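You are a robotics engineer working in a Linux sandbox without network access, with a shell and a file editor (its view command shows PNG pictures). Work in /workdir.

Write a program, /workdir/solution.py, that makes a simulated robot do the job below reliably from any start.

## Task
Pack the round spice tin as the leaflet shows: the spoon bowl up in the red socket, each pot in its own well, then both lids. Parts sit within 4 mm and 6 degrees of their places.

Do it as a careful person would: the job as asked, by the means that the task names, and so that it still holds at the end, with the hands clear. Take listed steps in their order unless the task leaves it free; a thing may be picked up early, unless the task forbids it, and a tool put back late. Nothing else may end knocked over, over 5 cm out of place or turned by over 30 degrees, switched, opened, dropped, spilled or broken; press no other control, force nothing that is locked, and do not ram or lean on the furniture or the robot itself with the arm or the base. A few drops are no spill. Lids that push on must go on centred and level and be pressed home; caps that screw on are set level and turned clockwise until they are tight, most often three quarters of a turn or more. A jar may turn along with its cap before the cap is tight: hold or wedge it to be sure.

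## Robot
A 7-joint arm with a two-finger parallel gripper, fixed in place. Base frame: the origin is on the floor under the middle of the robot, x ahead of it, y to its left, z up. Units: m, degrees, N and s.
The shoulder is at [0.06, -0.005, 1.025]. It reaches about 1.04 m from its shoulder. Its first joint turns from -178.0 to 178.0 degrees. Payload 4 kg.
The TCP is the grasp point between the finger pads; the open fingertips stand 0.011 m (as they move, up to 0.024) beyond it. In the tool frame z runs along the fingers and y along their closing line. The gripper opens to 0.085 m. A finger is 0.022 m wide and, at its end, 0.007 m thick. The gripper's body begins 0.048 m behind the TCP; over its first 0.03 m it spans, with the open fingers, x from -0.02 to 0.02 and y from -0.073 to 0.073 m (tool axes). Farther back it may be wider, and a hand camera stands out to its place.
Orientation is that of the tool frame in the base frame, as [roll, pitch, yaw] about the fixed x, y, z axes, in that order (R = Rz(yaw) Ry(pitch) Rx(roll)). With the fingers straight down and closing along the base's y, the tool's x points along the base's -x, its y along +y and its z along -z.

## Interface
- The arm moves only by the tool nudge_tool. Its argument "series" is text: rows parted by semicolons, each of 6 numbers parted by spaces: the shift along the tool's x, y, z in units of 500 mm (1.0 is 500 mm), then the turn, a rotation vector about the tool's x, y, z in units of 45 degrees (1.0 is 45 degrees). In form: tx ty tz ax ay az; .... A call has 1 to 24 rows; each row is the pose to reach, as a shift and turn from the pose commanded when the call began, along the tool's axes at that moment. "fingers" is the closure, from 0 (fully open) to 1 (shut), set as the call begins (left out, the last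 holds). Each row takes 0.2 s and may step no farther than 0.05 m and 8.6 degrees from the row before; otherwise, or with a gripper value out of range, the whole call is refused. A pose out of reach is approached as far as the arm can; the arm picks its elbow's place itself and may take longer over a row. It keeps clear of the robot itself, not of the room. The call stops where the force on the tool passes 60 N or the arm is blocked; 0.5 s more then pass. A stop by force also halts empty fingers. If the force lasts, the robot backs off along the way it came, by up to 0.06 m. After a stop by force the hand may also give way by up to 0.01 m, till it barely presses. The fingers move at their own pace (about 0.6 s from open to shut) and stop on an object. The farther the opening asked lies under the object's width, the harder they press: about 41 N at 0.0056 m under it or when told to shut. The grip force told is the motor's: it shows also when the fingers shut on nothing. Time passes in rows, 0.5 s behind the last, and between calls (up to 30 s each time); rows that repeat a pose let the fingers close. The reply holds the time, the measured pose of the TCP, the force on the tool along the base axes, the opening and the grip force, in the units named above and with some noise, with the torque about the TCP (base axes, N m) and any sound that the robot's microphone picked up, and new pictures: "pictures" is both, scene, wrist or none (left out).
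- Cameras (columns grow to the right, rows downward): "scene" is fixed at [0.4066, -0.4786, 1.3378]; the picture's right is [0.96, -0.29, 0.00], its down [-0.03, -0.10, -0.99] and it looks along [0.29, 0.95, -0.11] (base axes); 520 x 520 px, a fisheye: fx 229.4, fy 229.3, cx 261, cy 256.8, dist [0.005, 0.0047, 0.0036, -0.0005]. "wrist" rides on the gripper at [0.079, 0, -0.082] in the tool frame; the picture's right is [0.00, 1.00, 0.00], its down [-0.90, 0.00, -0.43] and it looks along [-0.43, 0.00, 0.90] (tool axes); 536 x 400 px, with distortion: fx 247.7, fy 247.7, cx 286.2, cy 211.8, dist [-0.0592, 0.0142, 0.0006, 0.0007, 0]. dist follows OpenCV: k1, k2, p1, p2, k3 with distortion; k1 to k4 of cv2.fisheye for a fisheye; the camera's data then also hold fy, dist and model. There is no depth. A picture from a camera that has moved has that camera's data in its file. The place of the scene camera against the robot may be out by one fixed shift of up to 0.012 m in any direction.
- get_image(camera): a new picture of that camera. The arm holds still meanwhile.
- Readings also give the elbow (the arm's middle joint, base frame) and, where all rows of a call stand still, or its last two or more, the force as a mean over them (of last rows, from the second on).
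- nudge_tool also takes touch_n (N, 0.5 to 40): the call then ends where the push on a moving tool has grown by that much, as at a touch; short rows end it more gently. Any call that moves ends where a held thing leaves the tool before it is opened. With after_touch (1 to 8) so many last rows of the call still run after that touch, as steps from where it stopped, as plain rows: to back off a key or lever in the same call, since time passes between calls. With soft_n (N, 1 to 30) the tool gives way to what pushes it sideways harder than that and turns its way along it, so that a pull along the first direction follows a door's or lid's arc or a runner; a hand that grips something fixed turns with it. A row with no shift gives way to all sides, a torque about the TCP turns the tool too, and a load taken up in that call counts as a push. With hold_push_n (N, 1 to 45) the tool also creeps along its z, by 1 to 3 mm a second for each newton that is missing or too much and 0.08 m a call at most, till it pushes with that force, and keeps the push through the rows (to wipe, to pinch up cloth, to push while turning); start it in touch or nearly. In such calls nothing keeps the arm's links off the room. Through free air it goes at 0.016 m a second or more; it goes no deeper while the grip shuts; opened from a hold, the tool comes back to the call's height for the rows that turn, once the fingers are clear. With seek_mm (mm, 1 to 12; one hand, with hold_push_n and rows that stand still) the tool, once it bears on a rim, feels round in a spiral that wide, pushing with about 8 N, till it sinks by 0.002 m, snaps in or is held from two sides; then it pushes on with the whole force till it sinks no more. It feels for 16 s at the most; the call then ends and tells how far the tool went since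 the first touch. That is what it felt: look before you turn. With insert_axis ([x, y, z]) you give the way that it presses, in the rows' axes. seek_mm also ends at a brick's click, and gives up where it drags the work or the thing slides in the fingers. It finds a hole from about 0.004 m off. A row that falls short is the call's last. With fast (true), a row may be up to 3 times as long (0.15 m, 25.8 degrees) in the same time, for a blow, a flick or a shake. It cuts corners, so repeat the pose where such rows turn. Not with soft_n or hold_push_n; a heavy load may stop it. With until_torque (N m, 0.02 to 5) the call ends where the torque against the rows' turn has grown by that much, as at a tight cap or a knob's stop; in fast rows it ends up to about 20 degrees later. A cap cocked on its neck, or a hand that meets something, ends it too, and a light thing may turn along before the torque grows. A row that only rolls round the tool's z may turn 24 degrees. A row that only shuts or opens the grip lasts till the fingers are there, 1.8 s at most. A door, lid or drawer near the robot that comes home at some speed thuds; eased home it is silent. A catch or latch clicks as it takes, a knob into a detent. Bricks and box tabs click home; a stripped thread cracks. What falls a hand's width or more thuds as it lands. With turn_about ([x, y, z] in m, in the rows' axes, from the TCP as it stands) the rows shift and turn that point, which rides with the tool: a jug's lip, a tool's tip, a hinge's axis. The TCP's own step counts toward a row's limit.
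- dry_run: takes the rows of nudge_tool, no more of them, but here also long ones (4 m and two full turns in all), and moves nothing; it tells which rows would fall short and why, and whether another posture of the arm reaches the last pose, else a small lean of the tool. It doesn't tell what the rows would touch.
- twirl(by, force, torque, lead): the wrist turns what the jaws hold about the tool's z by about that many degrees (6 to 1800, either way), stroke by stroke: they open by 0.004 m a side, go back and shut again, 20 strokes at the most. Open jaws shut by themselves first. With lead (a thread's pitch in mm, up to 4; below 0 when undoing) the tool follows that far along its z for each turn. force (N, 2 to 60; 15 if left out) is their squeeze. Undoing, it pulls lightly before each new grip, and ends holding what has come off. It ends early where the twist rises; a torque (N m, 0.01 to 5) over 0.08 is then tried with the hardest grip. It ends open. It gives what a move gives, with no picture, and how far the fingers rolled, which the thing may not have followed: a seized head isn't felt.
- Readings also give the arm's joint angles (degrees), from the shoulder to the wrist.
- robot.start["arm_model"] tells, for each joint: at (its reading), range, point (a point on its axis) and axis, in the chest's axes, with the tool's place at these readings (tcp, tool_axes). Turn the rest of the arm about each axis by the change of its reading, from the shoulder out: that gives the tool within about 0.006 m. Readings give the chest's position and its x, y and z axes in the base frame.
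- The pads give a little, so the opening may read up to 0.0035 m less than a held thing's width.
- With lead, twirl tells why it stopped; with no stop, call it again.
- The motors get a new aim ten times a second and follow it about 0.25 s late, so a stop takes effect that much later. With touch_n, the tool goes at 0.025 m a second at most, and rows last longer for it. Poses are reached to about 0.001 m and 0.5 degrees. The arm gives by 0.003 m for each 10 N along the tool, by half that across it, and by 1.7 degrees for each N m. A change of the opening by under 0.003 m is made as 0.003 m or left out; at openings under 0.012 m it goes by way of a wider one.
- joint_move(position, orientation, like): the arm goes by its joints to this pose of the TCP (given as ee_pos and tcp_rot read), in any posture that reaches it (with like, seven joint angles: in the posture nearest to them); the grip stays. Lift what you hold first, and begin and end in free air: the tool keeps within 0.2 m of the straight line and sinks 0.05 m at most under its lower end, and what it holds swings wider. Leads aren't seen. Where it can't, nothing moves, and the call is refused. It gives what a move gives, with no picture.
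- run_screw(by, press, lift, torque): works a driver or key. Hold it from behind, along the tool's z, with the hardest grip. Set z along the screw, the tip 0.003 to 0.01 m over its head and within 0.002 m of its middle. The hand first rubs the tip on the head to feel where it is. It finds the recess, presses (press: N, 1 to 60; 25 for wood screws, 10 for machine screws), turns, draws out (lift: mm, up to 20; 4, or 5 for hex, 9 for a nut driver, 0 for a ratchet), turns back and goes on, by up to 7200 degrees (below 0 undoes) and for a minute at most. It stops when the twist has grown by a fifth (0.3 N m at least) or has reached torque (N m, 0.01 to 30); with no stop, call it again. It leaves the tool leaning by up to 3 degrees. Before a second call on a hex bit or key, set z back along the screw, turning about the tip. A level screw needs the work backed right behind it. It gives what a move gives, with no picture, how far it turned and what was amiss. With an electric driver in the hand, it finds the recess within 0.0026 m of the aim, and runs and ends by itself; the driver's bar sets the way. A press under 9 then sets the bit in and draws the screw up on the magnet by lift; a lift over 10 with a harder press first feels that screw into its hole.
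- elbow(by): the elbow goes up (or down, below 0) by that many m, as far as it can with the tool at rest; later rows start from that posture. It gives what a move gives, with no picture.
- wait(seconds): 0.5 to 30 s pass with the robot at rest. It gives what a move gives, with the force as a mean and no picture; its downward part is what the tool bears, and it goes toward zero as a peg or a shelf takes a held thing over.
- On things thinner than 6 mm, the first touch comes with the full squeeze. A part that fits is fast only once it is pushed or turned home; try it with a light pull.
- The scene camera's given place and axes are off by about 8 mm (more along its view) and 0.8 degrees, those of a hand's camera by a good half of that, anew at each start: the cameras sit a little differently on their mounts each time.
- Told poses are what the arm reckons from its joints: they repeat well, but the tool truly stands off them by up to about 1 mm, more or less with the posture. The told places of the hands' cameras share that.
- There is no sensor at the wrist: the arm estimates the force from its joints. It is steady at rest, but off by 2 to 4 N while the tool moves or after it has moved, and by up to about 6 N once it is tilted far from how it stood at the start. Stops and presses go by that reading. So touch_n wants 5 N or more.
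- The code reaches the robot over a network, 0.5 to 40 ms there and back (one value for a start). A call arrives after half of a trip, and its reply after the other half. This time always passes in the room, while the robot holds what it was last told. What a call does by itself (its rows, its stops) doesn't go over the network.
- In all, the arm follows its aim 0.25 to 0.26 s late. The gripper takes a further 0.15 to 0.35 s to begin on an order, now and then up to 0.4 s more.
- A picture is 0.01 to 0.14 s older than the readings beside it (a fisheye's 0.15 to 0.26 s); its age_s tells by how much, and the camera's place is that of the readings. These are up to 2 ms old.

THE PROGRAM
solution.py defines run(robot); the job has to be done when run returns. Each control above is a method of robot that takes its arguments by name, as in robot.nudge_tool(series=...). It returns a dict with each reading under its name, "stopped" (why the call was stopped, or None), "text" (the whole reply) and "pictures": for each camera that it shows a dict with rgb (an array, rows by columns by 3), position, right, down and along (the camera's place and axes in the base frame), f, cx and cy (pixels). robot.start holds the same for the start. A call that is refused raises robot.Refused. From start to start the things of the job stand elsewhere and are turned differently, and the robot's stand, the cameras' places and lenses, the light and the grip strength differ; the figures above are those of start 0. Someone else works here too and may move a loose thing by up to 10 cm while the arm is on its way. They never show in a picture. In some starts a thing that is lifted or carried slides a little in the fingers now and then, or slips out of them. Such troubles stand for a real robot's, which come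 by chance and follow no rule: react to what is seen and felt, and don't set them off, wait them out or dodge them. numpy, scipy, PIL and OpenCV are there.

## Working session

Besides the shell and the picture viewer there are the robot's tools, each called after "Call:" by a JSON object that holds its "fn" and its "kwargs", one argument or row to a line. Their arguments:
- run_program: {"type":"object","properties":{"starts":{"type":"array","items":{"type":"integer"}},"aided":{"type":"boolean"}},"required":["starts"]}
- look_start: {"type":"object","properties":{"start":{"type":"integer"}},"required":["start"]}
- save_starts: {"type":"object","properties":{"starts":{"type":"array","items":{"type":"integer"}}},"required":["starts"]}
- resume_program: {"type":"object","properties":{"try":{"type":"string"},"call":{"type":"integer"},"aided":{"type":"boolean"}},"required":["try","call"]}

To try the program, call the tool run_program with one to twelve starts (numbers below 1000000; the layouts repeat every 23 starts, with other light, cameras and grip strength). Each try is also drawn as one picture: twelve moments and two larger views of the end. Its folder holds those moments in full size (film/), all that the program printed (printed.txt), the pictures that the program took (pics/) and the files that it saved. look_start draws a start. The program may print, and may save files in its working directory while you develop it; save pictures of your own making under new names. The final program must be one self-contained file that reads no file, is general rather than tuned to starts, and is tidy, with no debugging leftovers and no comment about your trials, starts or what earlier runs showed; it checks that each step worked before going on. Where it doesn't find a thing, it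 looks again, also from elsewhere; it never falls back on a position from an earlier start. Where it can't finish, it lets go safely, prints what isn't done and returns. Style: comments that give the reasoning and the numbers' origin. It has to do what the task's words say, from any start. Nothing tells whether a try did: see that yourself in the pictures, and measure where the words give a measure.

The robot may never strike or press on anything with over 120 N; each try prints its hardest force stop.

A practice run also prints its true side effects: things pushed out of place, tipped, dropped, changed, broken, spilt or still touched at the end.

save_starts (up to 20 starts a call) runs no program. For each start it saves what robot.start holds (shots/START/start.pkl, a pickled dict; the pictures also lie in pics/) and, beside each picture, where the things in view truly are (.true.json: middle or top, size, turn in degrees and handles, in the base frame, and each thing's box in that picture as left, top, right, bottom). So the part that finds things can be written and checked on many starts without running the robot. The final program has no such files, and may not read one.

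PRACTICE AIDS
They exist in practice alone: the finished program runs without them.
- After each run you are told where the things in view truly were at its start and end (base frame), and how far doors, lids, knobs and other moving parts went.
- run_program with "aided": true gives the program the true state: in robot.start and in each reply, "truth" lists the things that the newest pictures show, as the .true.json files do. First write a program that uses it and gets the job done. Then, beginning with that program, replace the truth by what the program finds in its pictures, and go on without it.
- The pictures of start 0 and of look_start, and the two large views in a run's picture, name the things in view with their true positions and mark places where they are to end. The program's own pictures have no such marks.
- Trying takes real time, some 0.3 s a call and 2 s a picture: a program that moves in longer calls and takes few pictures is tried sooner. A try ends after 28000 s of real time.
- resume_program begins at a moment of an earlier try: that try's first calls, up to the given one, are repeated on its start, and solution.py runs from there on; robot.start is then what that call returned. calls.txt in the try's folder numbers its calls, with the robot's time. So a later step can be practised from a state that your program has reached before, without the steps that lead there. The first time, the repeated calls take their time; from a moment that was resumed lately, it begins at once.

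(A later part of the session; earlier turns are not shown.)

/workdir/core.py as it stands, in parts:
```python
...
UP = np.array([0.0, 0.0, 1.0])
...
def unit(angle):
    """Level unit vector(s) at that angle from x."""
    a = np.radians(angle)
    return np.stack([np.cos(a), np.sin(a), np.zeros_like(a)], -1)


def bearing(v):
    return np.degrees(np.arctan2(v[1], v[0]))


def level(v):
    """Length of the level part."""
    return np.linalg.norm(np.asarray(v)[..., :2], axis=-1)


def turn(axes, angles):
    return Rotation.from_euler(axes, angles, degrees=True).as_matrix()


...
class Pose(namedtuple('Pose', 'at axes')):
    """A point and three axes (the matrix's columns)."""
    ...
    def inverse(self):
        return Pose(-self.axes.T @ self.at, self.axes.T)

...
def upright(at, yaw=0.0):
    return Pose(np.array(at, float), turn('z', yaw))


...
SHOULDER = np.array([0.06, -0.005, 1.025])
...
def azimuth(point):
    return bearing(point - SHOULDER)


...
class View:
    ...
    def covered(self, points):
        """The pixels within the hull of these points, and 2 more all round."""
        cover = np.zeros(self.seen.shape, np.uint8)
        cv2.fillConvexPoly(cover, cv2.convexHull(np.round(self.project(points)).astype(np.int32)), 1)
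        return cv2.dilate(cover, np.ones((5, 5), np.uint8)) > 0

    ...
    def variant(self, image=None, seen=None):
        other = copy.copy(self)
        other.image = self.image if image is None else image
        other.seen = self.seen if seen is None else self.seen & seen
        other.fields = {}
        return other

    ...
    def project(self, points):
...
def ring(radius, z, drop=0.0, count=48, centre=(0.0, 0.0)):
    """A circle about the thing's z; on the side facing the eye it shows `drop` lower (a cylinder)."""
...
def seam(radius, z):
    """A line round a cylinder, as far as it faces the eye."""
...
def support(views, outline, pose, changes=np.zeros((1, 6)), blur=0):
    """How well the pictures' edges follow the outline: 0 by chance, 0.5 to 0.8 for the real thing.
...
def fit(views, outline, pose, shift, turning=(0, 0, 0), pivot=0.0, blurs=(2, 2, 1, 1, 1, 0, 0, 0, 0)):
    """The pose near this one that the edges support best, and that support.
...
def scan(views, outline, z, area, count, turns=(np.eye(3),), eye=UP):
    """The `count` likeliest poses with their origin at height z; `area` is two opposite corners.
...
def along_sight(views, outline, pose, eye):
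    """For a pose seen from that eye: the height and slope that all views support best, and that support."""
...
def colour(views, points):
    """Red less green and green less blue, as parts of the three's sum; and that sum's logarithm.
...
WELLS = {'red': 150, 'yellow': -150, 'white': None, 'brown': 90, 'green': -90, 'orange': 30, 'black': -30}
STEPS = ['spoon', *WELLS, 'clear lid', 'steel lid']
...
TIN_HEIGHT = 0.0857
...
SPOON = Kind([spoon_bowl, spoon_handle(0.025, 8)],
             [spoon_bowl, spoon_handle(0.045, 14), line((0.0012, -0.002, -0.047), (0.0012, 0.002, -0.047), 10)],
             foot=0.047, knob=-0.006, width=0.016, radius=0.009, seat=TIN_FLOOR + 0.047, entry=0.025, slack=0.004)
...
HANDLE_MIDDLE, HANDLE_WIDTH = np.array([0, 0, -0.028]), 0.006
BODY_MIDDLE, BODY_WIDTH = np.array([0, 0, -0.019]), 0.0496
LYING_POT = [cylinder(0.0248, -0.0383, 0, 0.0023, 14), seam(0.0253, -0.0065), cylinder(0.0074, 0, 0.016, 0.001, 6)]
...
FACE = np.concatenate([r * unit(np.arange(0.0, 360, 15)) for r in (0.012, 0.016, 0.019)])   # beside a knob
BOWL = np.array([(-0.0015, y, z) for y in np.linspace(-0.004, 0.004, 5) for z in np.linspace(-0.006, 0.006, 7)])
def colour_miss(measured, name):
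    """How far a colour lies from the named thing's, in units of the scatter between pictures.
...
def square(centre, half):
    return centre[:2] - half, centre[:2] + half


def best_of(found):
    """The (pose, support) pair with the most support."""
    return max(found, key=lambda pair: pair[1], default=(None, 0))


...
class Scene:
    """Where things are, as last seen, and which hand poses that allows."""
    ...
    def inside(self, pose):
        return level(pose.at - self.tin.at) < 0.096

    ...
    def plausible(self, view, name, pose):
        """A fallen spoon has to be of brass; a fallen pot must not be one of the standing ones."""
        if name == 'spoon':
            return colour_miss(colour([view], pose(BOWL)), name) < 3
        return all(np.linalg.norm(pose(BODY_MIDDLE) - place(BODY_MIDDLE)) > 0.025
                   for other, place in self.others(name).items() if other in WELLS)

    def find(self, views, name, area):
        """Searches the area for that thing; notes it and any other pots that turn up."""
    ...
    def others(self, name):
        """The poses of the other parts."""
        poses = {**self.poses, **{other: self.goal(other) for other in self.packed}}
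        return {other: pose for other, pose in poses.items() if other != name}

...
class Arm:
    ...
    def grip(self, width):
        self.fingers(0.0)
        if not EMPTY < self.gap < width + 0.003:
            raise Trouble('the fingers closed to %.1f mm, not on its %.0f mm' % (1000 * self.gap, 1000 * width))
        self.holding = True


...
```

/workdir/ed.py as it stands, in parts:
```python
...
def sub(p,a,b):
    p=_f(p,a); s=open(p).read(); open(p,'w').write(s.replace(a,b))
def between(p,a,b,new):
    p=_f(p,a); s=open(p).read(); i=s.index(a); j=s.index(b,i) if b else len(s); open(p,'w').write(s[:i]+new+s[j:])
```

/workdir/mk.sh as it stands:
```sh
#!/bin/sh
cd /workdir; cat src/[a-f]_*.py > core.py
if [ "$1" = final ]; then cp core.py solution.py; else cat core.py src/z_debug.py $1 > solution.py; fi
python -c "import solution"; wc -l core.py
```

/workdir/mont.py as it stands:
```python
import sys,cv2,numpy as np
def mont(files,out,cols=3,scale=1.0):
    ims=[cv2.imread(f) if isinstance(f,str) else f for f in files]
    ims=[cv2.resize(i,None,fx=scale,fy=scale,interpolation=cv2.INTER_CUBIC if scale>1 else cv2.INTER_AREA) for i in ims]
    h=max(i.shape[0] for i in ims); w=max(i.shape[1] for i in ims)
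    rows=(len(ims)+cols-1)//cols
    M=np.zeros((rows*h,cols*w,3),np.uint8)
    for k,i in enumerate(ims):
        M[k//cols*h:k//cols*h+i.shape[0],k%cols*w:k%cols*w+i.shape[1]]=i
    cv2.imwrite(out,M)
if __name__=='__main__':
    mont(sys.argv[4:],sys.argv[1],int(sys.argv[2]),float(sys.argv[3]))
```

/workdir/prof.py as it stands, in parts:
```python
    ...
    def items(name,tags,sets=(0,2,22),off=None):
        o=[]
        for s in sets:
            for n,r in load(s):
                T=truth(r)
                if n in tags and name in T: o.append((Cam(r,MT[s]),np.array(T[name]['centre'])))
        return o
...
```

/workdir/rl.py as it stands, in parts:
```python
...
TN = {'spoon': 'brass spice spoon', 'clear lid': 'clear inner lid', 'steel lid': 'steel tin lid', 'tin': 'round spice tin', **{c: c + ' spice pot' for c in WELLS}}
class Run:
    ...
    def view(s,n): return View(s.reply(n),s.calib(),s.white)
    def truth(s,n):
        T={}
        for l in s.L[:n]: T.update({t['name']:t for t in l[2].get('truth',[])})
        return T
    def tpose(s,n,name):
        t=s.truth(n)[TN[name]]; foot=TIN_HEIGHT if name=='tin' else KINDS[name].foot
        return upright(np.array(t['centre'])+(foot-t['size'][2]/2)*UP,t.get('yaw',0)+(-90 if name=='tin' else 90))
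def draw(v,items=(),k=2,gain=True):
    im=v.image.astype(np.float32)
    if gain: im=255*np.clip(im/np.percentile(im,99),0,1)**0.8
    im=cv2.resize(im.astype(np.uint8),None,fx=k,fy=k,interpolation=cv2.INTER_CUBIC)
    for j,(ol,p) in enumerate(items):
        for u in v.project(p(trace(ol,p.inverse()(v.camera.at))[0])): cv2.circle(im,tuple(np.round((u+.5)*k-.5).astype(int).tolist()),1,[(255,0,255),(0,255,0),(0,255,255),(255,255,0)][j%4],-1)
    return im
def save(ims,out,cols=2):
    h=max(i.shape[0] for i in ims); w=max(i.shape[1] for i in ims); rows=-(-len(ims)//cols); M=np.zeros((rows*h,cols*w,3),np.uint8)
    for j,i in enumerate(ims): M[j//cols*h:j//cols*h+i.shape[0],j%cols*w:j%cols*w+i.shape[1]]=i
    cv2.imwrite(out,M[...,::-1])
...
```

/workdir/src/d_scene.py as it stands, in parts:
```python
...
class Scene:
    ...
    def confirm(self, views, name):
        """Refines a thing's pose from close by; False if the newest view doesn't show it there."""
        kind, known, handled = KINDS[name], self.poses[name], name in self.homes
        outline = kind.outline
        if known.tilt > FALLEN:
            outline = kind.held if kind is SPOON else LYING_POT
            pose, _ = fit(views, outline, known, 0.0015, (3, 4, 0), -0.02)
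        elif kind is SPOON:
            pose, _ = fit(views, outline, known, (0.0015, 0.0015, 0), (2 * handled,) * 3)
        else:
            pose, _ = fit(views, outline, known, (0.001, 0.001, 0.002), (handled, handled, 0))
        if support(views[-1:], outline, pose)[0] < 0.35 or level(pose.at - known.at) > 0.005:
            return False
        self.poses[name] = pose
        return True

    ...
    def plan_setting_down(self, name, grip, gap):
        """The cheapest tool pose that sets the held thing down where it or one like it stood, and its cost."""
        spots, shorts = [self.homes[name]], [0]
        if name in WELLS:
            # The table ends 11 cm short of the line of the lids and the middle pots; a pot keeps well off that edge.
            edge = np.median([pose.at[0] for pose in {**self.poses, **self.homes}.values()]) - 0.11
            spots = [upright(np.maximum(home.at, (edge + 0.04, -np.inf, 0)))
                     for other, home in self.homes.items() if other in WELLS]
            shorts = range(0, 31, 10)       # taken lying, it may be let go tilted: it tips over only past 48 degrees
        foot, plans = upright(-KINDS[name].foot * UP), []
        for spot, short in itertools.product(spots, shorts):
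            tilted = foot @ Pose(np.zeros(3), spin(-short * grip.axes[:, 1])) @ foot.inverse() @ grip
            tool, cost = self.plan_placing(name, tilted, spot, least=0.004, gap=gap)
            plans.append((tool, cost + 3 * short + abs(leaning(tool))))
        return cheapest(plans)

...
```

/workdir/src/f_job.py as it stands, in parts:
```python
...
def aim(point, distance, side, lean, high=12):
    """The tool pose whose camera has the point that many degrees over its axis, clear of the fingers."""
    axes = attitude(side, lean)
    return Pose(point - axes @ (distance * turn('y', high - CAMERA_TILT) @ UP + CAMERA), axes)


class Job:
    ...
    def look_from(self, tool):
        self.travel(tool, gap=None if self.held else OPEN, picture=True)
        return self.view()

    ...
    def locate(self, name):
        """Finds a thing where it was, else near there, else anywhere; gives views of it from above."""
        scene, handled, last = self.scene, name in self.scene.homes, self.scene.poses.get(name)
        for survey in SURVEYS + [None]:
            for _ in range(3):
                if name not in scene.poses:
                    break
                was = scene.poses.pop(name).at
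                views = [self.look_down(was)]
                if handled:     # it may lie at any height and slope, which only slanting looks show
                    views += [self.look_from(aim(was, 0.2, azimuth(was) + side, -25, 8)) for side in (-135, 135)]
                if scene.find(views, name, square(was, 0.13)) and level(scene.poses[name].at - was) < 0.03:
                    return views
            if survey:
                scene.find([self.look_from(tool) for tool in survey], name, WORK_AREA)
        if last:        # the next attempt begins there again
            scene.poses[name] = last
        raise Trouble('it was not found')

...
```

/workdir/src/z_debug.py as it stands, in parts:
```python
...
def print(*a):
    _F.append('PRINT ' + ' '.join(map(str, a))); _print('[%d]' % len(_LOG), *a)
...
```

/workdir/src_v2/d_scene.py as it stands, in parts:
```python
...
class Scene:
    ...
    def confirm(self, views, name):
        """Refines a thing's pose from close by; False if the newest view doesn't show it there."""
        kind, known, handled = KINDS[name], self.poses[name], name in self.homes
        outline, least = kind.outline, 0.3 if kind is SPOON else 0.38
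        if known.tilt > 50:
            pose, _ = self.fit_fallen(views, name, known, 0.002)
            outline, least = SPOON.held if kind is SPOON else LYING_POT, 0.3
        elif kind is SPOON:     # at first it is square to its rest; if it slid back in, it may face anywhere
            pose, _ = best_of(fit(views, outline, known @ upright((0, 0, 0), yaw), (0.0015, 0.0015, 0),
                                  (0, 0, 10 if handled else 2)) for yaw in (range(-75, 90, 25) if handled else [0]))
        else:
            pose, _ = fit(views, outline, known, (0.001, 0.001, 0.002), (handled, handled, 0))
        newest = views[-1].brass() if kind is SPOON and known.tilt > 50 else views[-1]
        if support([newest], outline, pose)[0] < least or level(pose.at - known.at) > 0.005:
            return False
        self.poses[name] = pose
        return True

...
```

```bash
cd /workdir && cat > t40.py <<'E'
from rl import *
CASES=[('026_start26',124,'orange'),('027_start13',88,'yellow'),('027_start13',92,'yellow'),('027_start3',106,'white'),('027_start3',110,'white'),('027_start4',103,'yellow'),('027_start4',107,'yellow'),
('027_start9',44,'red'),('027_start9',48,'red'),('028_start13',44,'red'),('028_start13',54,'red'),('028_start13',84,'red'),('028_start13',88,'red'),('028_start17',49,'red'),('028_start17',53,'red'),('028_start17',64,'red'),('028_start17',74,'red'),('028_start17',85,'red'),
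('028_start4',44,'red'),('028_start4',48,'red'),('028_start4',59,'red'),('028_start9',138,'brown'),('028_start9',142,'brown')]
def case(nm,n,name):
    R=Run(nm); sc=Scene(); sc.tin=R.tpose(n,'tin'); sc.leaflet=upright((sc.tin.at[0]+0.15,sc.tin.at[1]+0.216,0.78))
    T=R.truth(n)
    for k in STEPS:
        if k!=name and TN[k] in T: sc.poses[k]=R.tpose(n,k)
    ns=[m for m in R.pics if m<=n][-3:]; vs=[R.view(m) for m in ns]
    t=T[TN[name]]; c=np.array(t['centre']); best=[]
    for side in range(0,360,5):
        A=turn('zyz',(180,t['tilt'],side)); p=Pose(c+A@np.array([0,0,0.011]),A); best.append((p,support(vs,LYING_POT,p,blur=1)[0]))
    p,s=fit(vs,LYING_POT,best_of(best)[0],0.001,(3,3,0),-0.02)
    return sc,vs,p,s
if __name__=='__main__':
    ims=[]
    for nm,n,name in CASES:
        sc,vs,p,s=case(nm,n,name)
        print(nm,n,name,'tilt %.0f z %.0f r %.0f'%(p.tilt,1000*(p.at[2]-0.789),1000*level(p.at-sc.tin.at)),'%.2f'%s,[round(float(support([v],LYING_POT,p)[0]),2) for v in vs])
        for v in vs:
            im=draw(v,k=1); u=v.project(p(BODY_MIDDLE)); im=cv2.getRectSubPix(im,(170,170),(float(u[0]),float(u[1]))); ims.append(im)
    save(ims,'v/a.png',9)
E
python t40.py
```

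```text
026_start26 124 orange tilt 91 z 65 r 27 0.45 [0.37, 0.5, 0.48]
027_start13 88 yellow tilt 88 z 41 r 48 0.38 [0.39, 0.48, 0.27]
027_start13 92 yellow tilt 88 z 41 r 47 0.43 [0.36, 0.51, 0.41]
027_start3 106 white tilt 53 z 46 r 76 0.19 [0.38, 0.07, 0.12]
027_start3 110 white tilt 54 z 45 r 76 0.30 [0.47, 0.1, 0.34]
027_start4 103 yellow tilt 63 z 42 r 37 0.43 [0.34, 0.5, 0.45]
027_start4 107 yellow tilt 63 z 42 r 37 0.47 [0.4, 0.56, 0.44]
027_start9 44 red tilt 89 z 30 r 75 0.35 [0.32, 0.37, 0.36]
027_start9 48 red tilt 89 z 29 r 74 0.27 [0.3, 0.45, 0.05]
028_start13 44 red tilt 164 z 22 r 50 0.32 [0.25, 0.43, 0.28]
028_start13 54 red tilt 89 z 30 r 18 0.39 [0.33, 0.41, 0.44]
028_start13 84 red tilt 138 z 16 r 260 0.38 [0.37, 0.41, 0.37]
028_start13 88 red tilt 137 z 16 r 260 0.41 [0.35, 0.43, 0.47]
028_start17 49 red tilt 90 z 24 r 131 0.24 [0.39, 0.01, 0.34]
028_start17 53 red tilt 89 z 24 r 131 0.30 [0.47, 0.01, 0.4]
028_start17 64 red tilt 89 z 24 r 140 0.31 [0.44, 0.07, 0.42]
028_start17 74 red tilt 146 z 12 r 132 0.31 [0.46, 0.11, 0.36]
028_start17 85 red tilt 160 z 7 r 137 0.30 [0.32, 0.27, 0.32]
028_start4 44 red tilt 91 z 25 r 133 0.22 [0.26, 0.04, 0.41]
028_start4 48 red tilt 89 z 26 r 132 0.36 [0.43, 0.31, 0.35]
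028_start4 59 red tilt 89 z 25 r 129 0.40 [0.32, 0.45, 0.43]
028_start9 138 brown tilt 127 z 57 r 47 0.35 [0.34, 0.34, 0.38]
028_start9 142 brown tilt 127 z 57 r 47 0.36 [0.3, 0.36, 0.42]
```

View /workdir/v/a.png

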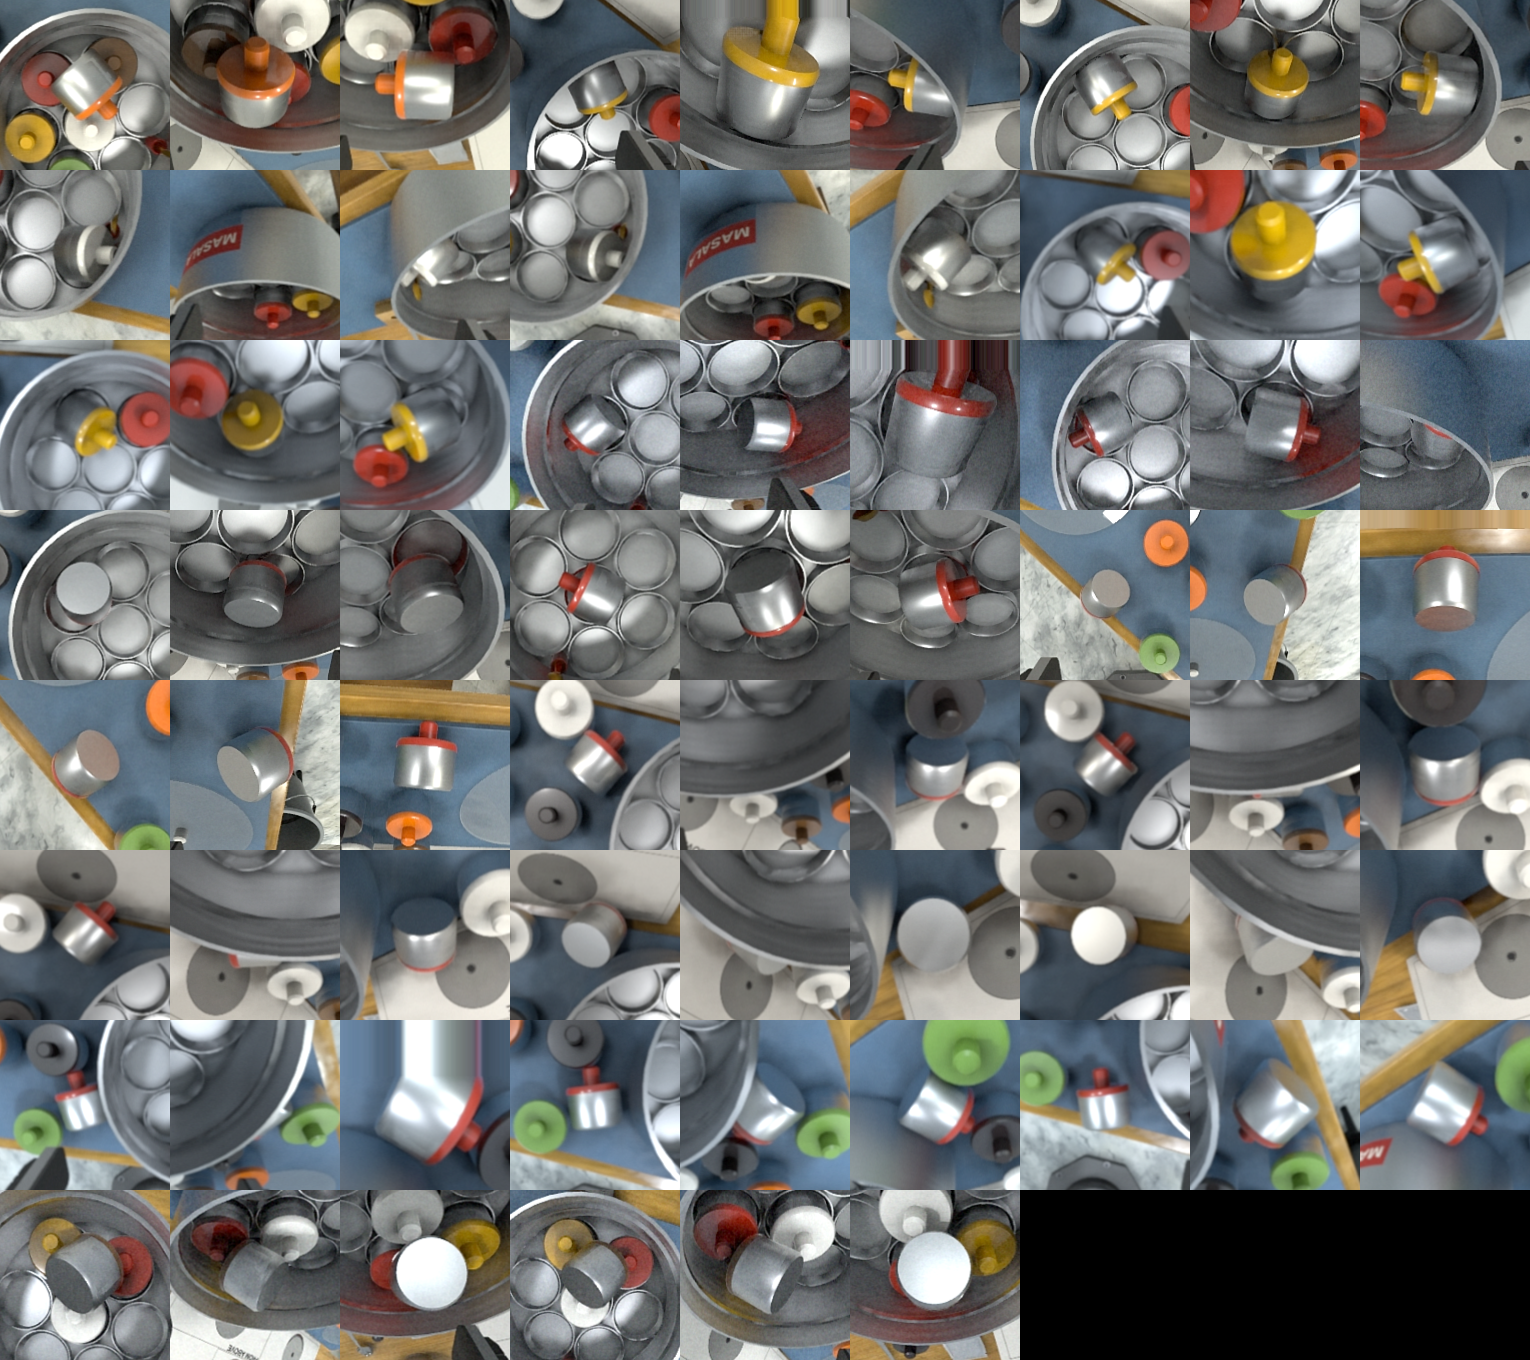

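```bash
cd /workdir && cat > t41.py <<'E'
from t40 import *
import core,time,sys,pickle,os
def underside(radius,z):
    circle=ring(radius,z,count=36)
    def piece(eye):
        pts,ways=circle(eye); k=(eye[2]<z)&(((eye-pts)[:,:2]*pts[:,:2]).sum(1)>0)
        return pts[k],ways[k]
    return piece
OL=LYING_POT+[underside(0.0235,-0.0383)]
def masked(sc,v,inside):
    rim=sc.tin(0.0928*unit(np.arange(0.,360,15)))
    if inside: return v.variant(seen=v.covered(rim))
    return v.variant(seen=~v.covered(np.r_[rim,rim-TIN_HEIGHT*UP]))
def finder(sc,vs,name,area,ol):
    guesses=[]; M={i:[masked(sc,v,i) for v in vs] for i in (True,False)}
    v=vs[0]
    for x,y in itertools.product(*(np.arange(lo+0.04,hi,0.09) for lo,hi in zip(*area))):
        over=level((x,y)-sc.tin.at[:2])<0.14
        for h,tilt in itertools.product((0.025,0.06) if over else (0.025,),range(30,170,15)):
            tile=np.array([x,y,sc.board+h+0.019*np.cos(np.radians(tilt))]); eye=v.camera.at-tile
            turns=[turn('zyz',(180,tilt,side)) for side in range(0,360,10)]
            for p in scan([v],ol,tile[2],square(tile,0.045),2,turns,eye):
                if sc.plausible(v,name,p): guesses.append(along_sight(M[bool(sc.inside(p))],ol,p,v.camera.at))
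    guesses.sort(key=lambda g:-g[1])
    return guesses,[fit(M[bool(sc.inside(p))],ol,p,0.0015,(4,4,0),-0.02) for p,_ in guesses[:20]]
def err(a,b): return 1000*np.linalg.norm(a(BODY_MIDDLE)-b(BODY_MIDDLE)),np.degrees(np.arccos(np.clip(a.axes[:,2]@b.axes[:,2],-1,1)))
if __name__=='__main__':
  for nm,n,name in CASES[int(sys.argv[1])::2]:
    sc,vs,p,s=case(nm,n,name); t=time.time()
    M=[masked(sc,v,sc.inside(p)) for v in vs]
    g,f=finder(sc,vs,name,square(vs[0].camera.at,0.13),OL)
    rank=next((k for k,(q,_) in enumerate(g) if err(q,p)[0]<6 and err(q,p)[1]<20),None)
    b=best_of(f); false=max([s for q,s in f if err(q,p)[0]>6 or err(q,p)[1]>20],default=0)
    print(nm,n,name,'tilt %.0f'%p.tilt,'true %.2f -> %.2f'%(s,fit(M,OL,p,0.001,(3,3,0),-0.02)[1]),'rank',rank,'best %.2f err %.0f/%.0f'%(b[1],*err(b[0],p)),'false %.2f'%false,'%.0fs'%(time.time()-t),flush=True)
E
export OMP_NUM_THREADS=1; (python t41.py 0 > /tmp/o0 & python t41.py 1 > /tmp/o1; wait); cat /tmp/o0 /tmp/o1 | sort
```

```text
026_start26 124 orange tilt 91 true 0.45 -> 0.43 rank 8 best 0.43 err 0/1 false 0.35 26s
027_start13 88 yellow tilt 88 true 0.38 -> 0.44 rank 13 best 0.44 err 0/0 false 0.40 19s
027_start13 92 yellow tilt 88 true 0.43 -> 0.41 rank 0 best 0.41 err 0/0 false 0.32 24s
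027_start3 106 white tilt 53 true 0.19 -> 0.32 rank 8 best 0.44 err 67/136 false 0.44 19s
027_start3 110 white tilt 54 true 0.30 -> 0.40 rank 0 best 0.40 err 0/0 false 0.30 25s
027_start4 103 yellow tilt 63 true 0.43 -> 0.42 rank 7 best 0.42 err 0/0 false 0.33 23s
027_start4 107 yellow tilt 63 true 0.47 -> 0.44 rank 0 best 0.44 err 0/1 false 0.32 26s
027_start9 44 red tilt 89 true 0.35 -> 0.34 rank 25 best 0.32 err 219/37 false 0.32 26s
027_start9 48 red tilt 89 true 0.27 -> 0.35 rank None best 0.42 err 156/49 false 0.42 25s
028_start13 44 red tilt 164 true 0.32 -> 0.35 rank None best 0.37 err 129/41 false 0.37 27s
028_start13 54 red tilt 89 true 0.39 -> 0.39 rank 0 best 0.39 err 0/0 false 0.29 23s
028_start13 84 red tilt 138 true 0.38 -> 0.40 rank 0 best 0.40 err 0/3 false 0.33 17s
028_start13 88 red tilt 137 true 0.41 -> 0.42 rank 0 best 0.42 err 0/1 false 0.41 18s
028_start17 49 red tilt 90 true 0.24 -> 0.36 rank None best 0.37 err 140/85 false 0.37 20s
028_start17 53 red tilt 89 true 0.30 -> 0.42 rank 0 best 0.42 err 1/0 false 0.36 23s
028_start17 64 red tilt 89 true 0.31 -> 0.45 rank 0 best 0.45 err 1/1 false 0.32 25s
028_start17 74 red tilt 146 true 0.31 -> 0.45 rank 0 best 0.44 err 0/3 false 0.38 22s
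028_start17 85 red tilt 160 true 0.30 -> 0.39 rank None best 0.31 err 139/45 false 0.31 21s
028_start4 44 red tilt 91 true 0.22 -> 0.35 rank 30 best 0.35 err 244/147 false 0.35 26s
028_start4 48 red tilt 89 true 0.36 -> 0.36 rank 2 best 0.36 err 0/0 false 0.35 24s
028_start4 59 red tilt 89 true 0.40 -> 0.38 rank 0 best 0.38 err 0/0 false 0.36 21s
028_start9 138 brown tilt 127 true 0.35 -> 0.36 rank 12 best 0.29 err 4/6 false 0.29 25s
028_start9 142 brown tilt 127 true 0.36 -> 0.35 rank 22 best 0.36 err 158/138 false 0.36 24s
```

```bash
cd /workdir && cat > t42.py <<'E'
from t41 import *
def band(v,p):
    eye=p.inverse()(v.camera.at)
    return p(np.concatenate([seam(0.025,z)(eye)[0][2:-2] for z in (-0.002,-0.003,-0.0045)]+[np.zeros((0,3))]))
def band(v,p):
    eye=p.inverse()(v.camera.at)
    if eye[2]>0.5*level(eye): return p(FACE)
    return p(np.concatenate([0.025*unit(bearing(eye)+np.arange(-50.,51,5))+z*UP for z in (-0.0025,-0.004)]))
for nm,n,name in CASES:
    sc,vs,p,s=case(nm,n,name)
    M=[masked(sc,v,sc.inside(p)) for v in vs]
    print(nm,n,name,'tilt %.0f'%p.tilt,'body z %.0f'%(1000*(p(BODY_MIDDLE)[2]-0.789)),[round(colour_miss(colour([v],band(v,p)),name),1) for v in M],[colour([v],band(v,p)) for v in M[:2]])
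E
python t42.py
```

```text
026_start26 124 orange tilt 91 body z 65 [0.9, 3.7, 1.7] [array([0.29, 0.17, 0.27]), array([ 0.27,  0.14, -0.67])]
027_start13 88 yellow tilt 88 body z 41 [0.6, 1.2, 5.0] [array([0.11, 0.29, 0.55]), array([0.11, 0.31, 0.31])]
027_start13 92 yellow tilt 88 body z 41 [0.5, 3.1, 1.9] [array([0.12, 0.3 , 0.49]), array([ 0.14,  0.29, -0.37])]
027_start3 106 white tilt 53 body z 35 [4.8, 637.2, 0.8] [array([-0.01,  0.01, -0.33]), array([9., 9., 9.])]
027_start3 110 white tilt 54 body z 34 [5.3, 637.2, 3.2] [array([-0.01, -0.  , -0.5 ]), array([9., 9., 9.])]
027_start4 103 yellow tilt 63 body z 33 [0.6, 1.8, 1.9] [array([0.11, 0.26, 0.37]), array([0.15, 0.32, 0.06])]
027_start4 107 yellow tilt 63 body z 34 [1.8, 3.4, 1.9] [array([0.15, 0.31, 0.04]), array([ 0.11,  0.22, -0.43])]
027_start9 44 red tilt 89 body z 30 [1.7, 0.4, 1.7] [array([ 0.4 ,  0.02, -0.28]), array([0.38, 0.03, 0.09])]
027_start9 48 red tilt 89 body z 29 [2.7, 1.9, 619.6] [array([ 0.39,  0.  , -0.51]), array([ 0.39,  0.02, -0.35])]
028_start13 44 red tilt 164 body z 40 [9.8, 2.7, 3.1] [array([ 0.03, -0.02,  0.28]), array([ 0.23,  0.02, -0.61])]
028_start13 54 red tilt 89 body z 30 [0.7, 0.3, 1.3] [array([0.44, 0.05, 0.05]), array([0.31, 0.02, 0.11])]
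028_start13 84 red tilt 138 body z 30 [8.3, 4.2, 0.3] [array([0.06, 0.01, 0.66]), array([0.14, 0.03, 0.15])]
028_start13 88 red tilt 137 body z 30 [1.1, 0.6, 0.6] [array([0.26, 0.04, 0.41]), array([0.29, 0.03, 0.04])]
028_start17 49 red tilt 90 body z 24 [2.3, 619.6, 7.5] [array([ 0.33,  0.01, -0.44]), array([9., 9., 9.])]
028_start17 53 red tilt 89 body z 24 [0.8, 619.6, 3.4] [array([0.32, 0.01, 0.03]), array([9., 9., 9.])]
028_start17 64 red tilt 89 body z 24 [0.4, 619.6, 3.4] [array([0.37, 0.03, 0.09]), array([9., 9., 9.])]
028_start17 74 red tilt 146 body z 28 [6.6, 619.6, 12.1] [array([ 0.09, -0.  ,  0.18]), array([9., 9., 9.])]
028_start17 85 red tilt 160 body z 25 [6.2, 619.6, 12.3] [array([0.1 , 0.05, 0.17]), array([9., 9., 9.])]
028_start4 44 red tilt 91 body z 25 [1.3, 619.6, 1.3] [array([ 0.3 ,  0.01, -0.09]), array([9., 9., 9.])]
028_start4 48 red tilt 89 body z 25 [0.8, 1.0, 1.9] [array([0.35, 0.01, 0.19]), array([0.21, 0.  , 0.04])]
028_start4 59 red tilt 89 body z 25 [0.5, 6.0, 1.0] [array([0.42, 0.03, 0.1 ]), array([ 0.11, -0.02, -0.34])]
028_start9 138 brown tilt 127 body z 68 [2.8, 5.9, 6.1] [array([ 0.13,  0.04, -0.32]), array([ 0.19,  0.05, -1.11])]
028_start9 142 brown tilt 127 body z 68 [1.8, 2.9, 2.8] [array([ 0.08,  0.05, -0.41]), array([ 0.11,  0.05, -0.66])]
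```

```bash
cd /workdir && cp -r src src_v5 && cat > /tmp/e.py <<'E'
from ed import *
between('c_things.py','# A pot or the spoon that has fallen over lies','HANDLE_MIDDLE, HANDLE_WIDTH','''# A pot or the spoon that has fallen over lies with its x up. The likely heights of its origin over
# the board, each with its tilt: a pot may lie anyhow on the board or the wells, and in the tin on other
# pots too; the spoon may lie flat, lean or lie on its rest, or stick in its hole.
FALLEN = 25     # a thing that stands leans by half of that at most
POT_FALLS, TIN_FALLS = ([(middle + 0.019 * np.cos(np.radians(tilt)), tilt) for tilt in range(30, 140, 15)]
                        for middle in (0.028, 0.06))
SPOON_FALLS = [(0.0, 90), (0.002, 120), (0.025, 65), (0.025, 90), (0.05, 35)]
''')
between('d_scene.py','    def find_fallen(self','    def find(self','''    def past_tin(self, views, pose):
        """The views without those parts in which the tin's wall may hide a thing at that pose."""
        rim = self.tin(0.0928 * unit(np.arange(0.0, 360, 15)))
        return [view.variant(seen=view.covered(rim) if self.inside(pose)
                             else ~view.covered(np.r_[rim, rim - TIN_HEIGHT * UP])) for view in views]

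    def find_fallen(self, views, name, area):
        """A lying thing looks different from each side, so the area is searched in tiles of 9 cm."""
        outline, farthest = (SPOON.held, 0.33) if name == 'spoon' else (LYING_POT, 0.6)
        guesses = []
        for view, x, y in itertools.product(views, *(np.arange(low + 0.04, high, 0.09) for low, high in zip(*area))):
            over_tin = level((x, y) - self.tin.at[:2]) < 0.12
            for height, tilt in SPOON_FALLS if name == 'spoon' else POT_FALLS + TIN_FALLS * int(over_tin):
                tile = np.array([x, y, self.board + height])
                eye = view.camera.at - tile
                if level(tile - SHOULDER) > 0.85 or np.linalg.norm(eye) > farthest or level(eye) > 0.8 * eye[2]:
                    continue        # out of reach, too small to tell, or seen at too flat an angle
                turns = [turn('zyz', (180, tilt, side)) for side in range(0, 360, 10)]
                guesses += [along_sight(self.past_tin(views, pose), outline, pose, view.camera.at)
                            for pose in scan([view], outline, tile[2], square(tile, 0.045), 4, turns, eye)
                            if self.plausible([view], name, pose, 6)]
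        guesses.sort(key=lambda pair: -pair[1])
        found = [fit(self.past_tin(views, pose), outline, pose, 0.0015, (4, 4, 0), -0.02) for pose, _ in guesses[:20]]
        pose, score = best_of((pose, score) for pose, score in found if self.plausible(views, name, pose, 3))
        return {name: pose} if score > 0.3 else {}

    def plausible(self, views, name, pose, miss):
        """A fallen thing has to show its colour, a pot on its lid's edge; and it is none of the standing pots."""
        def coloured(eye):
            return BOWL if name == 'spoon' else 0.025 * unit(bearing(eye) + np.arange(-50.0, 51, 4)) - 0.003 * UP

        return (any(colour_miss(colour([view], pose(coloured(pose.inverse()(view.camera.at)))), name) < miss
                    for view in views)
                and all(np.linalg.norm(pose(BODY_MIDDLE) - place(BODY_MIDDLE)) > 0.025
                        for other, place in self.others(name).items() if other in WELLS))

''')
E
PYTHONPATH=. python /tmp/e.py && ./mk.sh && cat > t43.py <<'E'
from t40 import *
import core,time,sys
def err(a,b): return 1000*np.linalg.norm(a(BODY_MIDDLE)-b(BODY_MIDDLE)),np.degrees(np.arccos(np.clip(a.axes[:,2]@b.axes[:,2],-1,1)))
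F=[]; _bo=core.best_of
def bo(f):
    f=list(f); F[:]=f; return _bo(f)
core.best_of=bo
for nm,n,name in CASES[int(sys.argv[1])::2]:
    sc,vs,p,s=case(nm,n,name); t=time.time()
    r=sc.find_fallen(vs,name,square(vs[0].camera.at,0.13)); b=_bo(F)
    false=max([s for q,s in F if err(q,p)[0]>6 or err(q,p)[1]>20],default=0)
    print(nm,n,name,'tilt %.0f'%p.tilt,'best %.2f err %.0f/%.0f'%(b[1],*err(b[0],p)) if F else None,'false %.2f'%false,'%.0fs'%(time.time()-t),flush=True)
E
export OMP_NUM_THREADS=1; (python t43.py 0 > /tmp/o0 & python t43.py 1 > /tmp/o1; wait); cat /tmp/o0 /tmp/o1 | sort
```

```text
1421 core.py
026_start26 124 orange tilt 91 best 0.43 err 0/1 false 0.17 27s
027_start13 88 yellow tilt 88 best 0.45 err 0/0 false 0.28 28s
027_start13 92 yellow tilt 88 best 0.41 err 0/0 false 0.29 37s
027_start3 106 white tilt 53 best 0.40 err 66/29 false 0.40 42s
027_start3 110 white tilt 54 best 0.40 err 0/0 false 0.28 44s
027_start4 103 yellow tilt 63 best 0.42 err 0/0 false 0.23 34s
027_start4 107 yellow tilt 63 best 0.44 err 0/0 false 0.25 40s
027_start9 44 red tilt 89 best 0.34 err 0/0 false 0.23 28s
027_start9 48 red tilt 89 best 0.19 err 70/95 false 0.19 26s
028_start13 44 red tilt 164 None false 0.00 31s
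028_start13 54 red tilt 89 best 0.39 err 0/0 false 0.20 30s
028_start13 84 red tilt 138 None false 0.00 23s
028_start13 88 red tilt 137 best 0.42 err 0/1 false 0.00 21s
028_start17 49 red tilt 90 best 0.27 err 12/128 false 0.27 27s
028_start17 53 red tilt 89 best 0.42 err 0/0 false 0.23 25s
028_start17 64 red tilt 89 best 0.44 err 1/1 false 0.24 27s
028_start17 74 red tilt 146 None false 0.00 19s
028_start17 85 red tilt 160 None false 0.00 20s
028_start4 44 red tilt 91 best 0.36 err 0/0 false 0.19 27s
028_start4 48 red tilt 89 best 0.37 err 0/1 false 0.21 19s
028_start4 59 red tilt 89 best 0.38 err 0/0 false 0.09 19s
028_start9 138 brown tilt 127 best 0.33 err 0/2 false 0.28 42s
028_start9 142 brown tilt 127 best 0.37 err 157/138 false 0.37 47s
```

```bash
cd /workdir && for d in runs/028_start{9,13,17,4}; do echo == $d; grep -E "PRINT|oracle|plan_grasp|confirm" $d/full.txt | awk '/fell/{p=1} p' | cut -c1-110 | tail -42 | grep -v "fit confirm"; done | head -150
```

```text
== runs/028_start9
PRINT fell yellow r 160 z 27 tilt 0
   plan_grasp yellow lean 0 twist 0 gap 0.037
   confirm yellow True [-0.   0.7 -1.1] tilt 1/0
   plan_grasp white lean 0 twist 0 gap 0.037
   confirm white True [-0.2  1.  -0.9] tilt 0/0
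PRINT fell white r 125 z 27 tilt 0
   plan_grasp white lean 0 twist 30 gap 0.037
   confirm white True [ 0.   1.9 -0.6] tilt 1/0
   plan_grasp brown lean 10 twist 0 gap 0.037
   confirm brown True [0.5 1.3 0.1] tilt 0/0
PRINT fell brown r 39 z 63 tilt 126
   oracle brown 0.35 [0.4 0.7 0.1] tilt 127/126
   oracle brown 0.35 [0.5 1.2 0.1] tilt 127/126
   plan_grasp brown lean 97 twist -62 gap 0.072
   confirm brown False [0.5 1.2 0.1] tilt 127/126
PRINT brown it was not where it had been seen
   oracle brown 0.37 [0.5 1.  0.5] tilt 127/126
   plan_grasp brown lean 97 twist -62 gap 0.072
   confirm brown False [0.5 1.  0.5] tilt 127/126
PRINT brown it was not where it had been seen
   oracle brown 0.36 [0.6 1.2 0.1] tilt 127/126
   plan_grasp brown lean 97 twist -63 gap 0.072
   confirm brown True [0.5 1.1 0.3] tilt 127/126
PRINT set brown 126
   oracle brown 0.33 [ 0.1  1.4 -0.4] tilt 127/126
   plan_grasp brown lean 97 twist -50 gap 0.072
   confirm brown True [-0.2  1.1  0. ] tilt 127/126
PRINT set brown 125
   oracle brown 0.33 [ 1.   1.1 -0.2] tilt 125/125
   plan_grasp brown lean 95 twist -61 gap 0.072
   confirm brown True [ 0.9  0.8 -0.3] tilt 125/125
PRINT set brown 125
PRINT FAILED brown
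== runs/028_start13
PRINT fell red r 53 z 32 tilt 165
   oracle red 0.32 [-0.2 -0.4 -0.1] tilt 164/165
   plan_grasp None
PRINT red there was no room or reach for the hand
   oracle red 0.39 [ 0.  -0.9  0.7] tilt 89/89
   plan_grasp red lean 89 twist 66 gap 0.072
   confirm red False [ 0.  -0.9  0.7] tilt 89/89
PRINT red it was not where it had been seen
   oracle red 0.40 [ 0.1 -1.   0.4] tilt 90/89
   plan_grasp red lean 90 twist 66 gap 0.072
   confirm red False [ 0.1 -1.   0.4] tilt 90/89
PRINT red it was not where it had been seen
   oracle red 0.38 [ 0.1 -1.   0.4] tilt 90/89
   plan_grasp red lean 90 twist 66 gap 0.072
   confirm red True [ 0.  -0.9  0.6] tilt 89/89
PRINT set red 138
   oracle red 0.38 [ 0.2 -0.8  0.4] tilt 138/138
   oracle red 0.41 [ 0.4 -0.3 -0.2] tilt 137/138
   plan_grasp red lean 92 twist 127 gap 0.072
   confirm red True [ 0.5 -0.1 -0.2] tilt 137/138
PRINT set red 0
PRINT FAILED red
== runs/028_start17
PRINT fell red r 131 z 25 tilt 89
   oracle red 0.24 [-0.6  0.5 -0.8] tilt 90/89
   oracle red 0.29 [-0.1 -0.  -0.7] tilt 89/89
   plan_grasp None
PRINT red there was no room or reach for the hand
   oracle red 0.31 [ 0.3 -0.1 -0.6] tilt 89/89
   plan_grasp None
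PRINT red there was no room or reach for the hand
   oracle red 0.30 [-0.1  0.2 -0.8] tilt 146/144
   plan_grasp None
PRINT red there was no room or reach for the hand
   oracle red 0.31 [-0.3 -0.4 -1.6] tilt 160/158
   plan_grasp None
PRINT red there was no room or reach for the hand
PRINT FAILED red
== runs/028_start4
PRINT fell red r 131 z 25 tilt 89
   oracle red 0.21 [-0.4  0.3 -0.1] tilt 91/89
   oracle red 0.36 [-0.1  0.4  0.5] tilt 89/89
   plan_grasp None
PRINT red there was no room or reach for the hand
   oracle red 0.40 [ 0.   0.3 -0.2] tilt 89/89
   plan_grasp red lean 89 twist 9 gap 0.072
   confirm red True [ 0.   0.3 -0.4] tilt 89/89
PRINT set red 0
   plan_grasp red lean 0 twist -0 gap 0.037
   confirm red True [ 0.   0.7 -0.8] tilt 1/0
   plan_grasp yellow lean 0 twist 0 gap 0.037
   confirm yellow True [-0.8 -0.  -1.1] tilt 0/0
PRINT yellow it slipped out of the fingers
PRINT  ~~~~^^^^^^^^^^^^^
  File "solution.py", line 1511, in _oracle
```

```bash
cd /workdir && cat > /tmp/e.py <<'E'
from ed import *
sub('d_scene.py','''        outline = kind.outline
        if known.tilt > FALLEN:
            outline = kind.held if kind is SPOON else LYING_POT
''','''        outline, least = kind.outline, 0.35
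        if known.tilt > FALLEN:
            outline, least, views = kind.held if kind is SPOON else LYING_POT, 0.2, self.past_tin(views, known)
''')
sub('d_scene.py','pose)[0] < 0.35 or level','pose)[0] < least or level')
sub('d_scene.py','''            shorts = range(0, 31, 10)       # taken lying, it may be let go tilted: it tips over only past 48 degrees
''','''            # Taken lying, it may be let go tilted, as it tips over only past 48 degrees; or be laid down
            # again, where there is room for a better grip.
            shorts = [0, 10, 20, 30, 90]
''')
sub('f_job.py','''                    views += [self.look_from(aim(was, 0.2, azimuth(was) + side, -25, 8)) for side in (-135, 135)]
''','''                    lean = -25 if name == 'spoon' else -5
                    views += [self.look_from(aim(was, 0.2, azimuth(was) + side, lean, 8)) for side in (-135, 135)]
''')
E
PYTHONPATH=. python /tmp/e.py; for d in runs/025_start*; do echo == $d; grep -E "PRINT|find_fallen|plan_grasp|confirm|lay_spoon>let_go>fingers" $d/full.txt | awk '/fell/{p=1} p' | cut -c1-130 | grep -v "fit confirm"; done | head -150
```

```text
== runs/025_start13
PRINT fell [0.613, 0.072, 0.822] 16
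   plan_grasp spoon lean -10 twist -5 gap 0.038
   confirm spoon True [-1.1 -1.3 -0.6] tilt 13/16
PRINT RES 1  attempts 1 x 1.1 y -1.2 tilt 1 yaw -5 tin [0.568, 0.224]
PRINT fell [0.576, 0.073, 0.791] 88
   find_fallen spoon [-0.6 -0.5  2.2] tilt 87/88
   find_fallen spoon [-0.9 -0.4  2.6] tilt 87/88
   plan_grasp spoon lean -90 twist -74 gap 0.013
   confirm spoon True [-0.6 -0.3  2.1] tilt 86/88
PRINT spoon the fingers met something on the way down
   find_fallen spoon [-0.8 -0.4  2.4] tilt 86/88
   plan_grasp spoon lean -90 twist -75 gap 0.013
   confirm spoon True [-0.5 -0.4  2. ] tilt 86/88
PRINT spoon the fingers met something on the way down
   find_fallen spoon [-1.  -0.3  2.4] tilt 87/88
   plan_grasp spoon lean -90 twist -75 gap 0.013
   confirm spoon True [-0.7 -0.3  2. ] tilt 86/88
116 _until>lay_spoon>let_go>fingers t362.3 [0.6139, 0.0669, 0.8354] gap16.0 F[-1.3, -1.2, 0.7]   
   find_fallen spoon [-1.1 -1.3  2.5] tilt 89/90
   plan_grasp spoon lean -75 twist 32 gap 0.028
   confirm spoon True [-0.5 -1.   2.3] tilt 88/90
134 _until>lay_spoon>let_go>fingers t421.6 [0.6244, 0.0593, 0.8374] gap16.0 F[-2.0, -0.9, 1.1]   
   find_fallen spoon [-0.2 -3.7  0.6] tilt 125/127
   plan_grasp None
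PRINT spoon there was no room or reach for the hand
   find_fallen spoon [ 0.9 -2.6  1.7] tilt 121/123
   find_fallen spoon [ 0.7 -2.6  1.3] tilt 123/123
   plan_grasp None
PRINT spoon there was no room or reach for the hand
PRINT RES 2  attempts 0 x -120.2 y 178.5 tilt 88 yaw -31 tin [0.568, 0.224]
== runs/025_start17
PRINT fell [0.631, -0.113, 0.804] 117
   find_fallen spoon [-0.3 -0.1  0.6] tilt 116/117
   find_fallen spoon None
   find_fallen spoon None
   find_fallen spoon None
PRINT spoon it was not found
   find_fallen spoon [-0.  -0.3  0.6] tilt 115/117
   find_fallen spoon [-1.4 -0.1  1.1] tilt 120/117
   plan_grasp None
PRINT spoon there was no room or reach for the hand
   find_fallen spoon [-0.1  0.1 -0.5] tilt 115/114
   find_fallen spoon [-0.2  0.2 -0.6] tilt 117/114
   plan_grasp None
PRINT spoon there was no room or reach for the hand
   find_fallen spoon [-0.6  0.8  0.1] tilt 91/90
   find_fallen spoon [-0.5  0.9  0.2] tilt 90/90
   plan_grasp None
PRINT spoon there was no room or reach for the hand
   find_fallen spoon [-0.6  0.7  0.1] tilt 91/90
   plan_grasp spoon lean -90 twist -29 gap 0.028
   confirm spoon True [-0.4  0.6 -0.1] tilt 91/90
126 _until>lay_spoon>let_go>fingers t493.7 [0.6649, -0.1324, 0.8353] gap16.0 F[0.4, 0.4, 0.3]   
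   find_fallen spoon [-0.6 -0.6 -0.8] tilt 93/90
   plan_grasp None
PRINT spoon there was no room or reach for the hand
PRINT RES 1  attempts 0 x -91.5 y 152.7 tilt 90 yaw 80 tin [0.618, 0.024]
== runs/025_start4
PRINT fell [0.708, -0.164, 0.803] 120
   find_fallen spoon [ 0.6 -0.4  0.1] tilt 112/120
   find_fallen spoon [-0.2 -0.6  1.7] tilt 117/120
   plan_grasp spoon lean 75 twist -88 gap 0.028
PRINT spoon there is no way there
   find_fallen spoon [-0.2 -0.8  2. ] tilt 117/120
   plan_grasp spoon lean 75 twist -88 gap 0.028
PRINT spoon there is no way there
   find_fallen spoon [-0.5 -1.7  2. ] tilt 120/120
   plan_grasp spoon lean 90 twist -88 gap 0.028
   confirm spoon True [-0.1 -1.   1.7] tilt 116/120
82 _until>lay_spoon>let_go>fingers t284.6 [0.7131, -0.1325, 0.8352] gap16.0 F[-0.2, 1.4, 1.7]   
   find_fallen spoon [-2.  -0.2  0.8] tilt 127/131
   plan_grasp spoon lean -90 twist 55 gap 0.028
   confirm spoon True [-1.9 -0.3  0.9] tilt 127/131
PRINT spoon the fingers closed to 0.0 mm, not on its 16 mm
   find_fallen spoon [-0.8 -0.3  2.2] tilt 87/88
   plan_grasp None
PRINT spoon there was no room or reach for the hand
   find_fallen spoon [-0.7  0.   2.4] tilt 87/88
   plan_grasp spoon lean 90 twist -80 gap 0.028
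   confirm spoon True [-0.6 -0.1  2.2] tilt 86/88
126 _until>lay_spoon>let_go>fingers t445.3 [0.7195, -0.1183, 0.835] gap16.0 F[0.1, 0.4, 1.2]   
PRINT RES 1  attempts 0 x -123.8 y 149.1 tilt 90 yaw -129 tin [0.668, 0.024]
== runs/025_start9
PRINT fell [0.585, 0.016, 0.806] 120
   find_fallen spoon [ 0.2  0.7 -0.3] tilt 122/120
   find_fallen spoon [-0.1  0.3 -0.3] tilt 122/120
   plan_grasp None
PRINT spoon there was no room or reach for the hand
   find_fallen spoon [-0.1  1.  -0.9] tilt 121/120
   find_fallen spoon [ 0.3  0.7 -0.9] tilt 121/120
   plan_grasp None
PRINT spoon there was no room or reach for the hand
   find_fallen spoon [-0.5  1.1 -0.3] tilt 120/119
   find_fallen spoon [-0.3  1.1 -0.2] tilt 120/119
   plan_grasp None
PRINT spoon there was no room or reach for the hand
   find_fallen spoon [-0.2  0.9 -0.8] tilt 119/117
   find_fallen spoon [-0.1  0.5 -0.9] tilt 119/117
   plan_grasp spoon lean -90 twist 21 gap 0.018
   confirm spoon True [ 0.   0.5 -0.9] tilt 119/117
PRINT spoon the fingers closed to 0.0 mm, not on its 16 mm
   find_fallen spoon [-0.3  0.3 -0.8] tilt 113/112
   plan_grasp None
PRINT spoon there was no room or reach for the hand
   find_fallen spoon [-0.9  0.3  0.2] tilt 90/90
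   plan_grasp spoon lean -90 twist 52 gap 0.028
   confirm spoon True [-0.8  0.2 -0.1] tilt 91/90
138 _until>lay_spoon>let_go>fingers t536.3 [0.6226, 0.0197, 0.8359] gap16.1 F[0.7, 0.3, 1.3]   
PRINT RES 1  attempts 0 x -126.1 y 163.8 tilt 90 yaw 50 tin [0.568, 0.174]
```

```bash
cd /workdir && ./mk.sh
```

```text
1424 core.py
```

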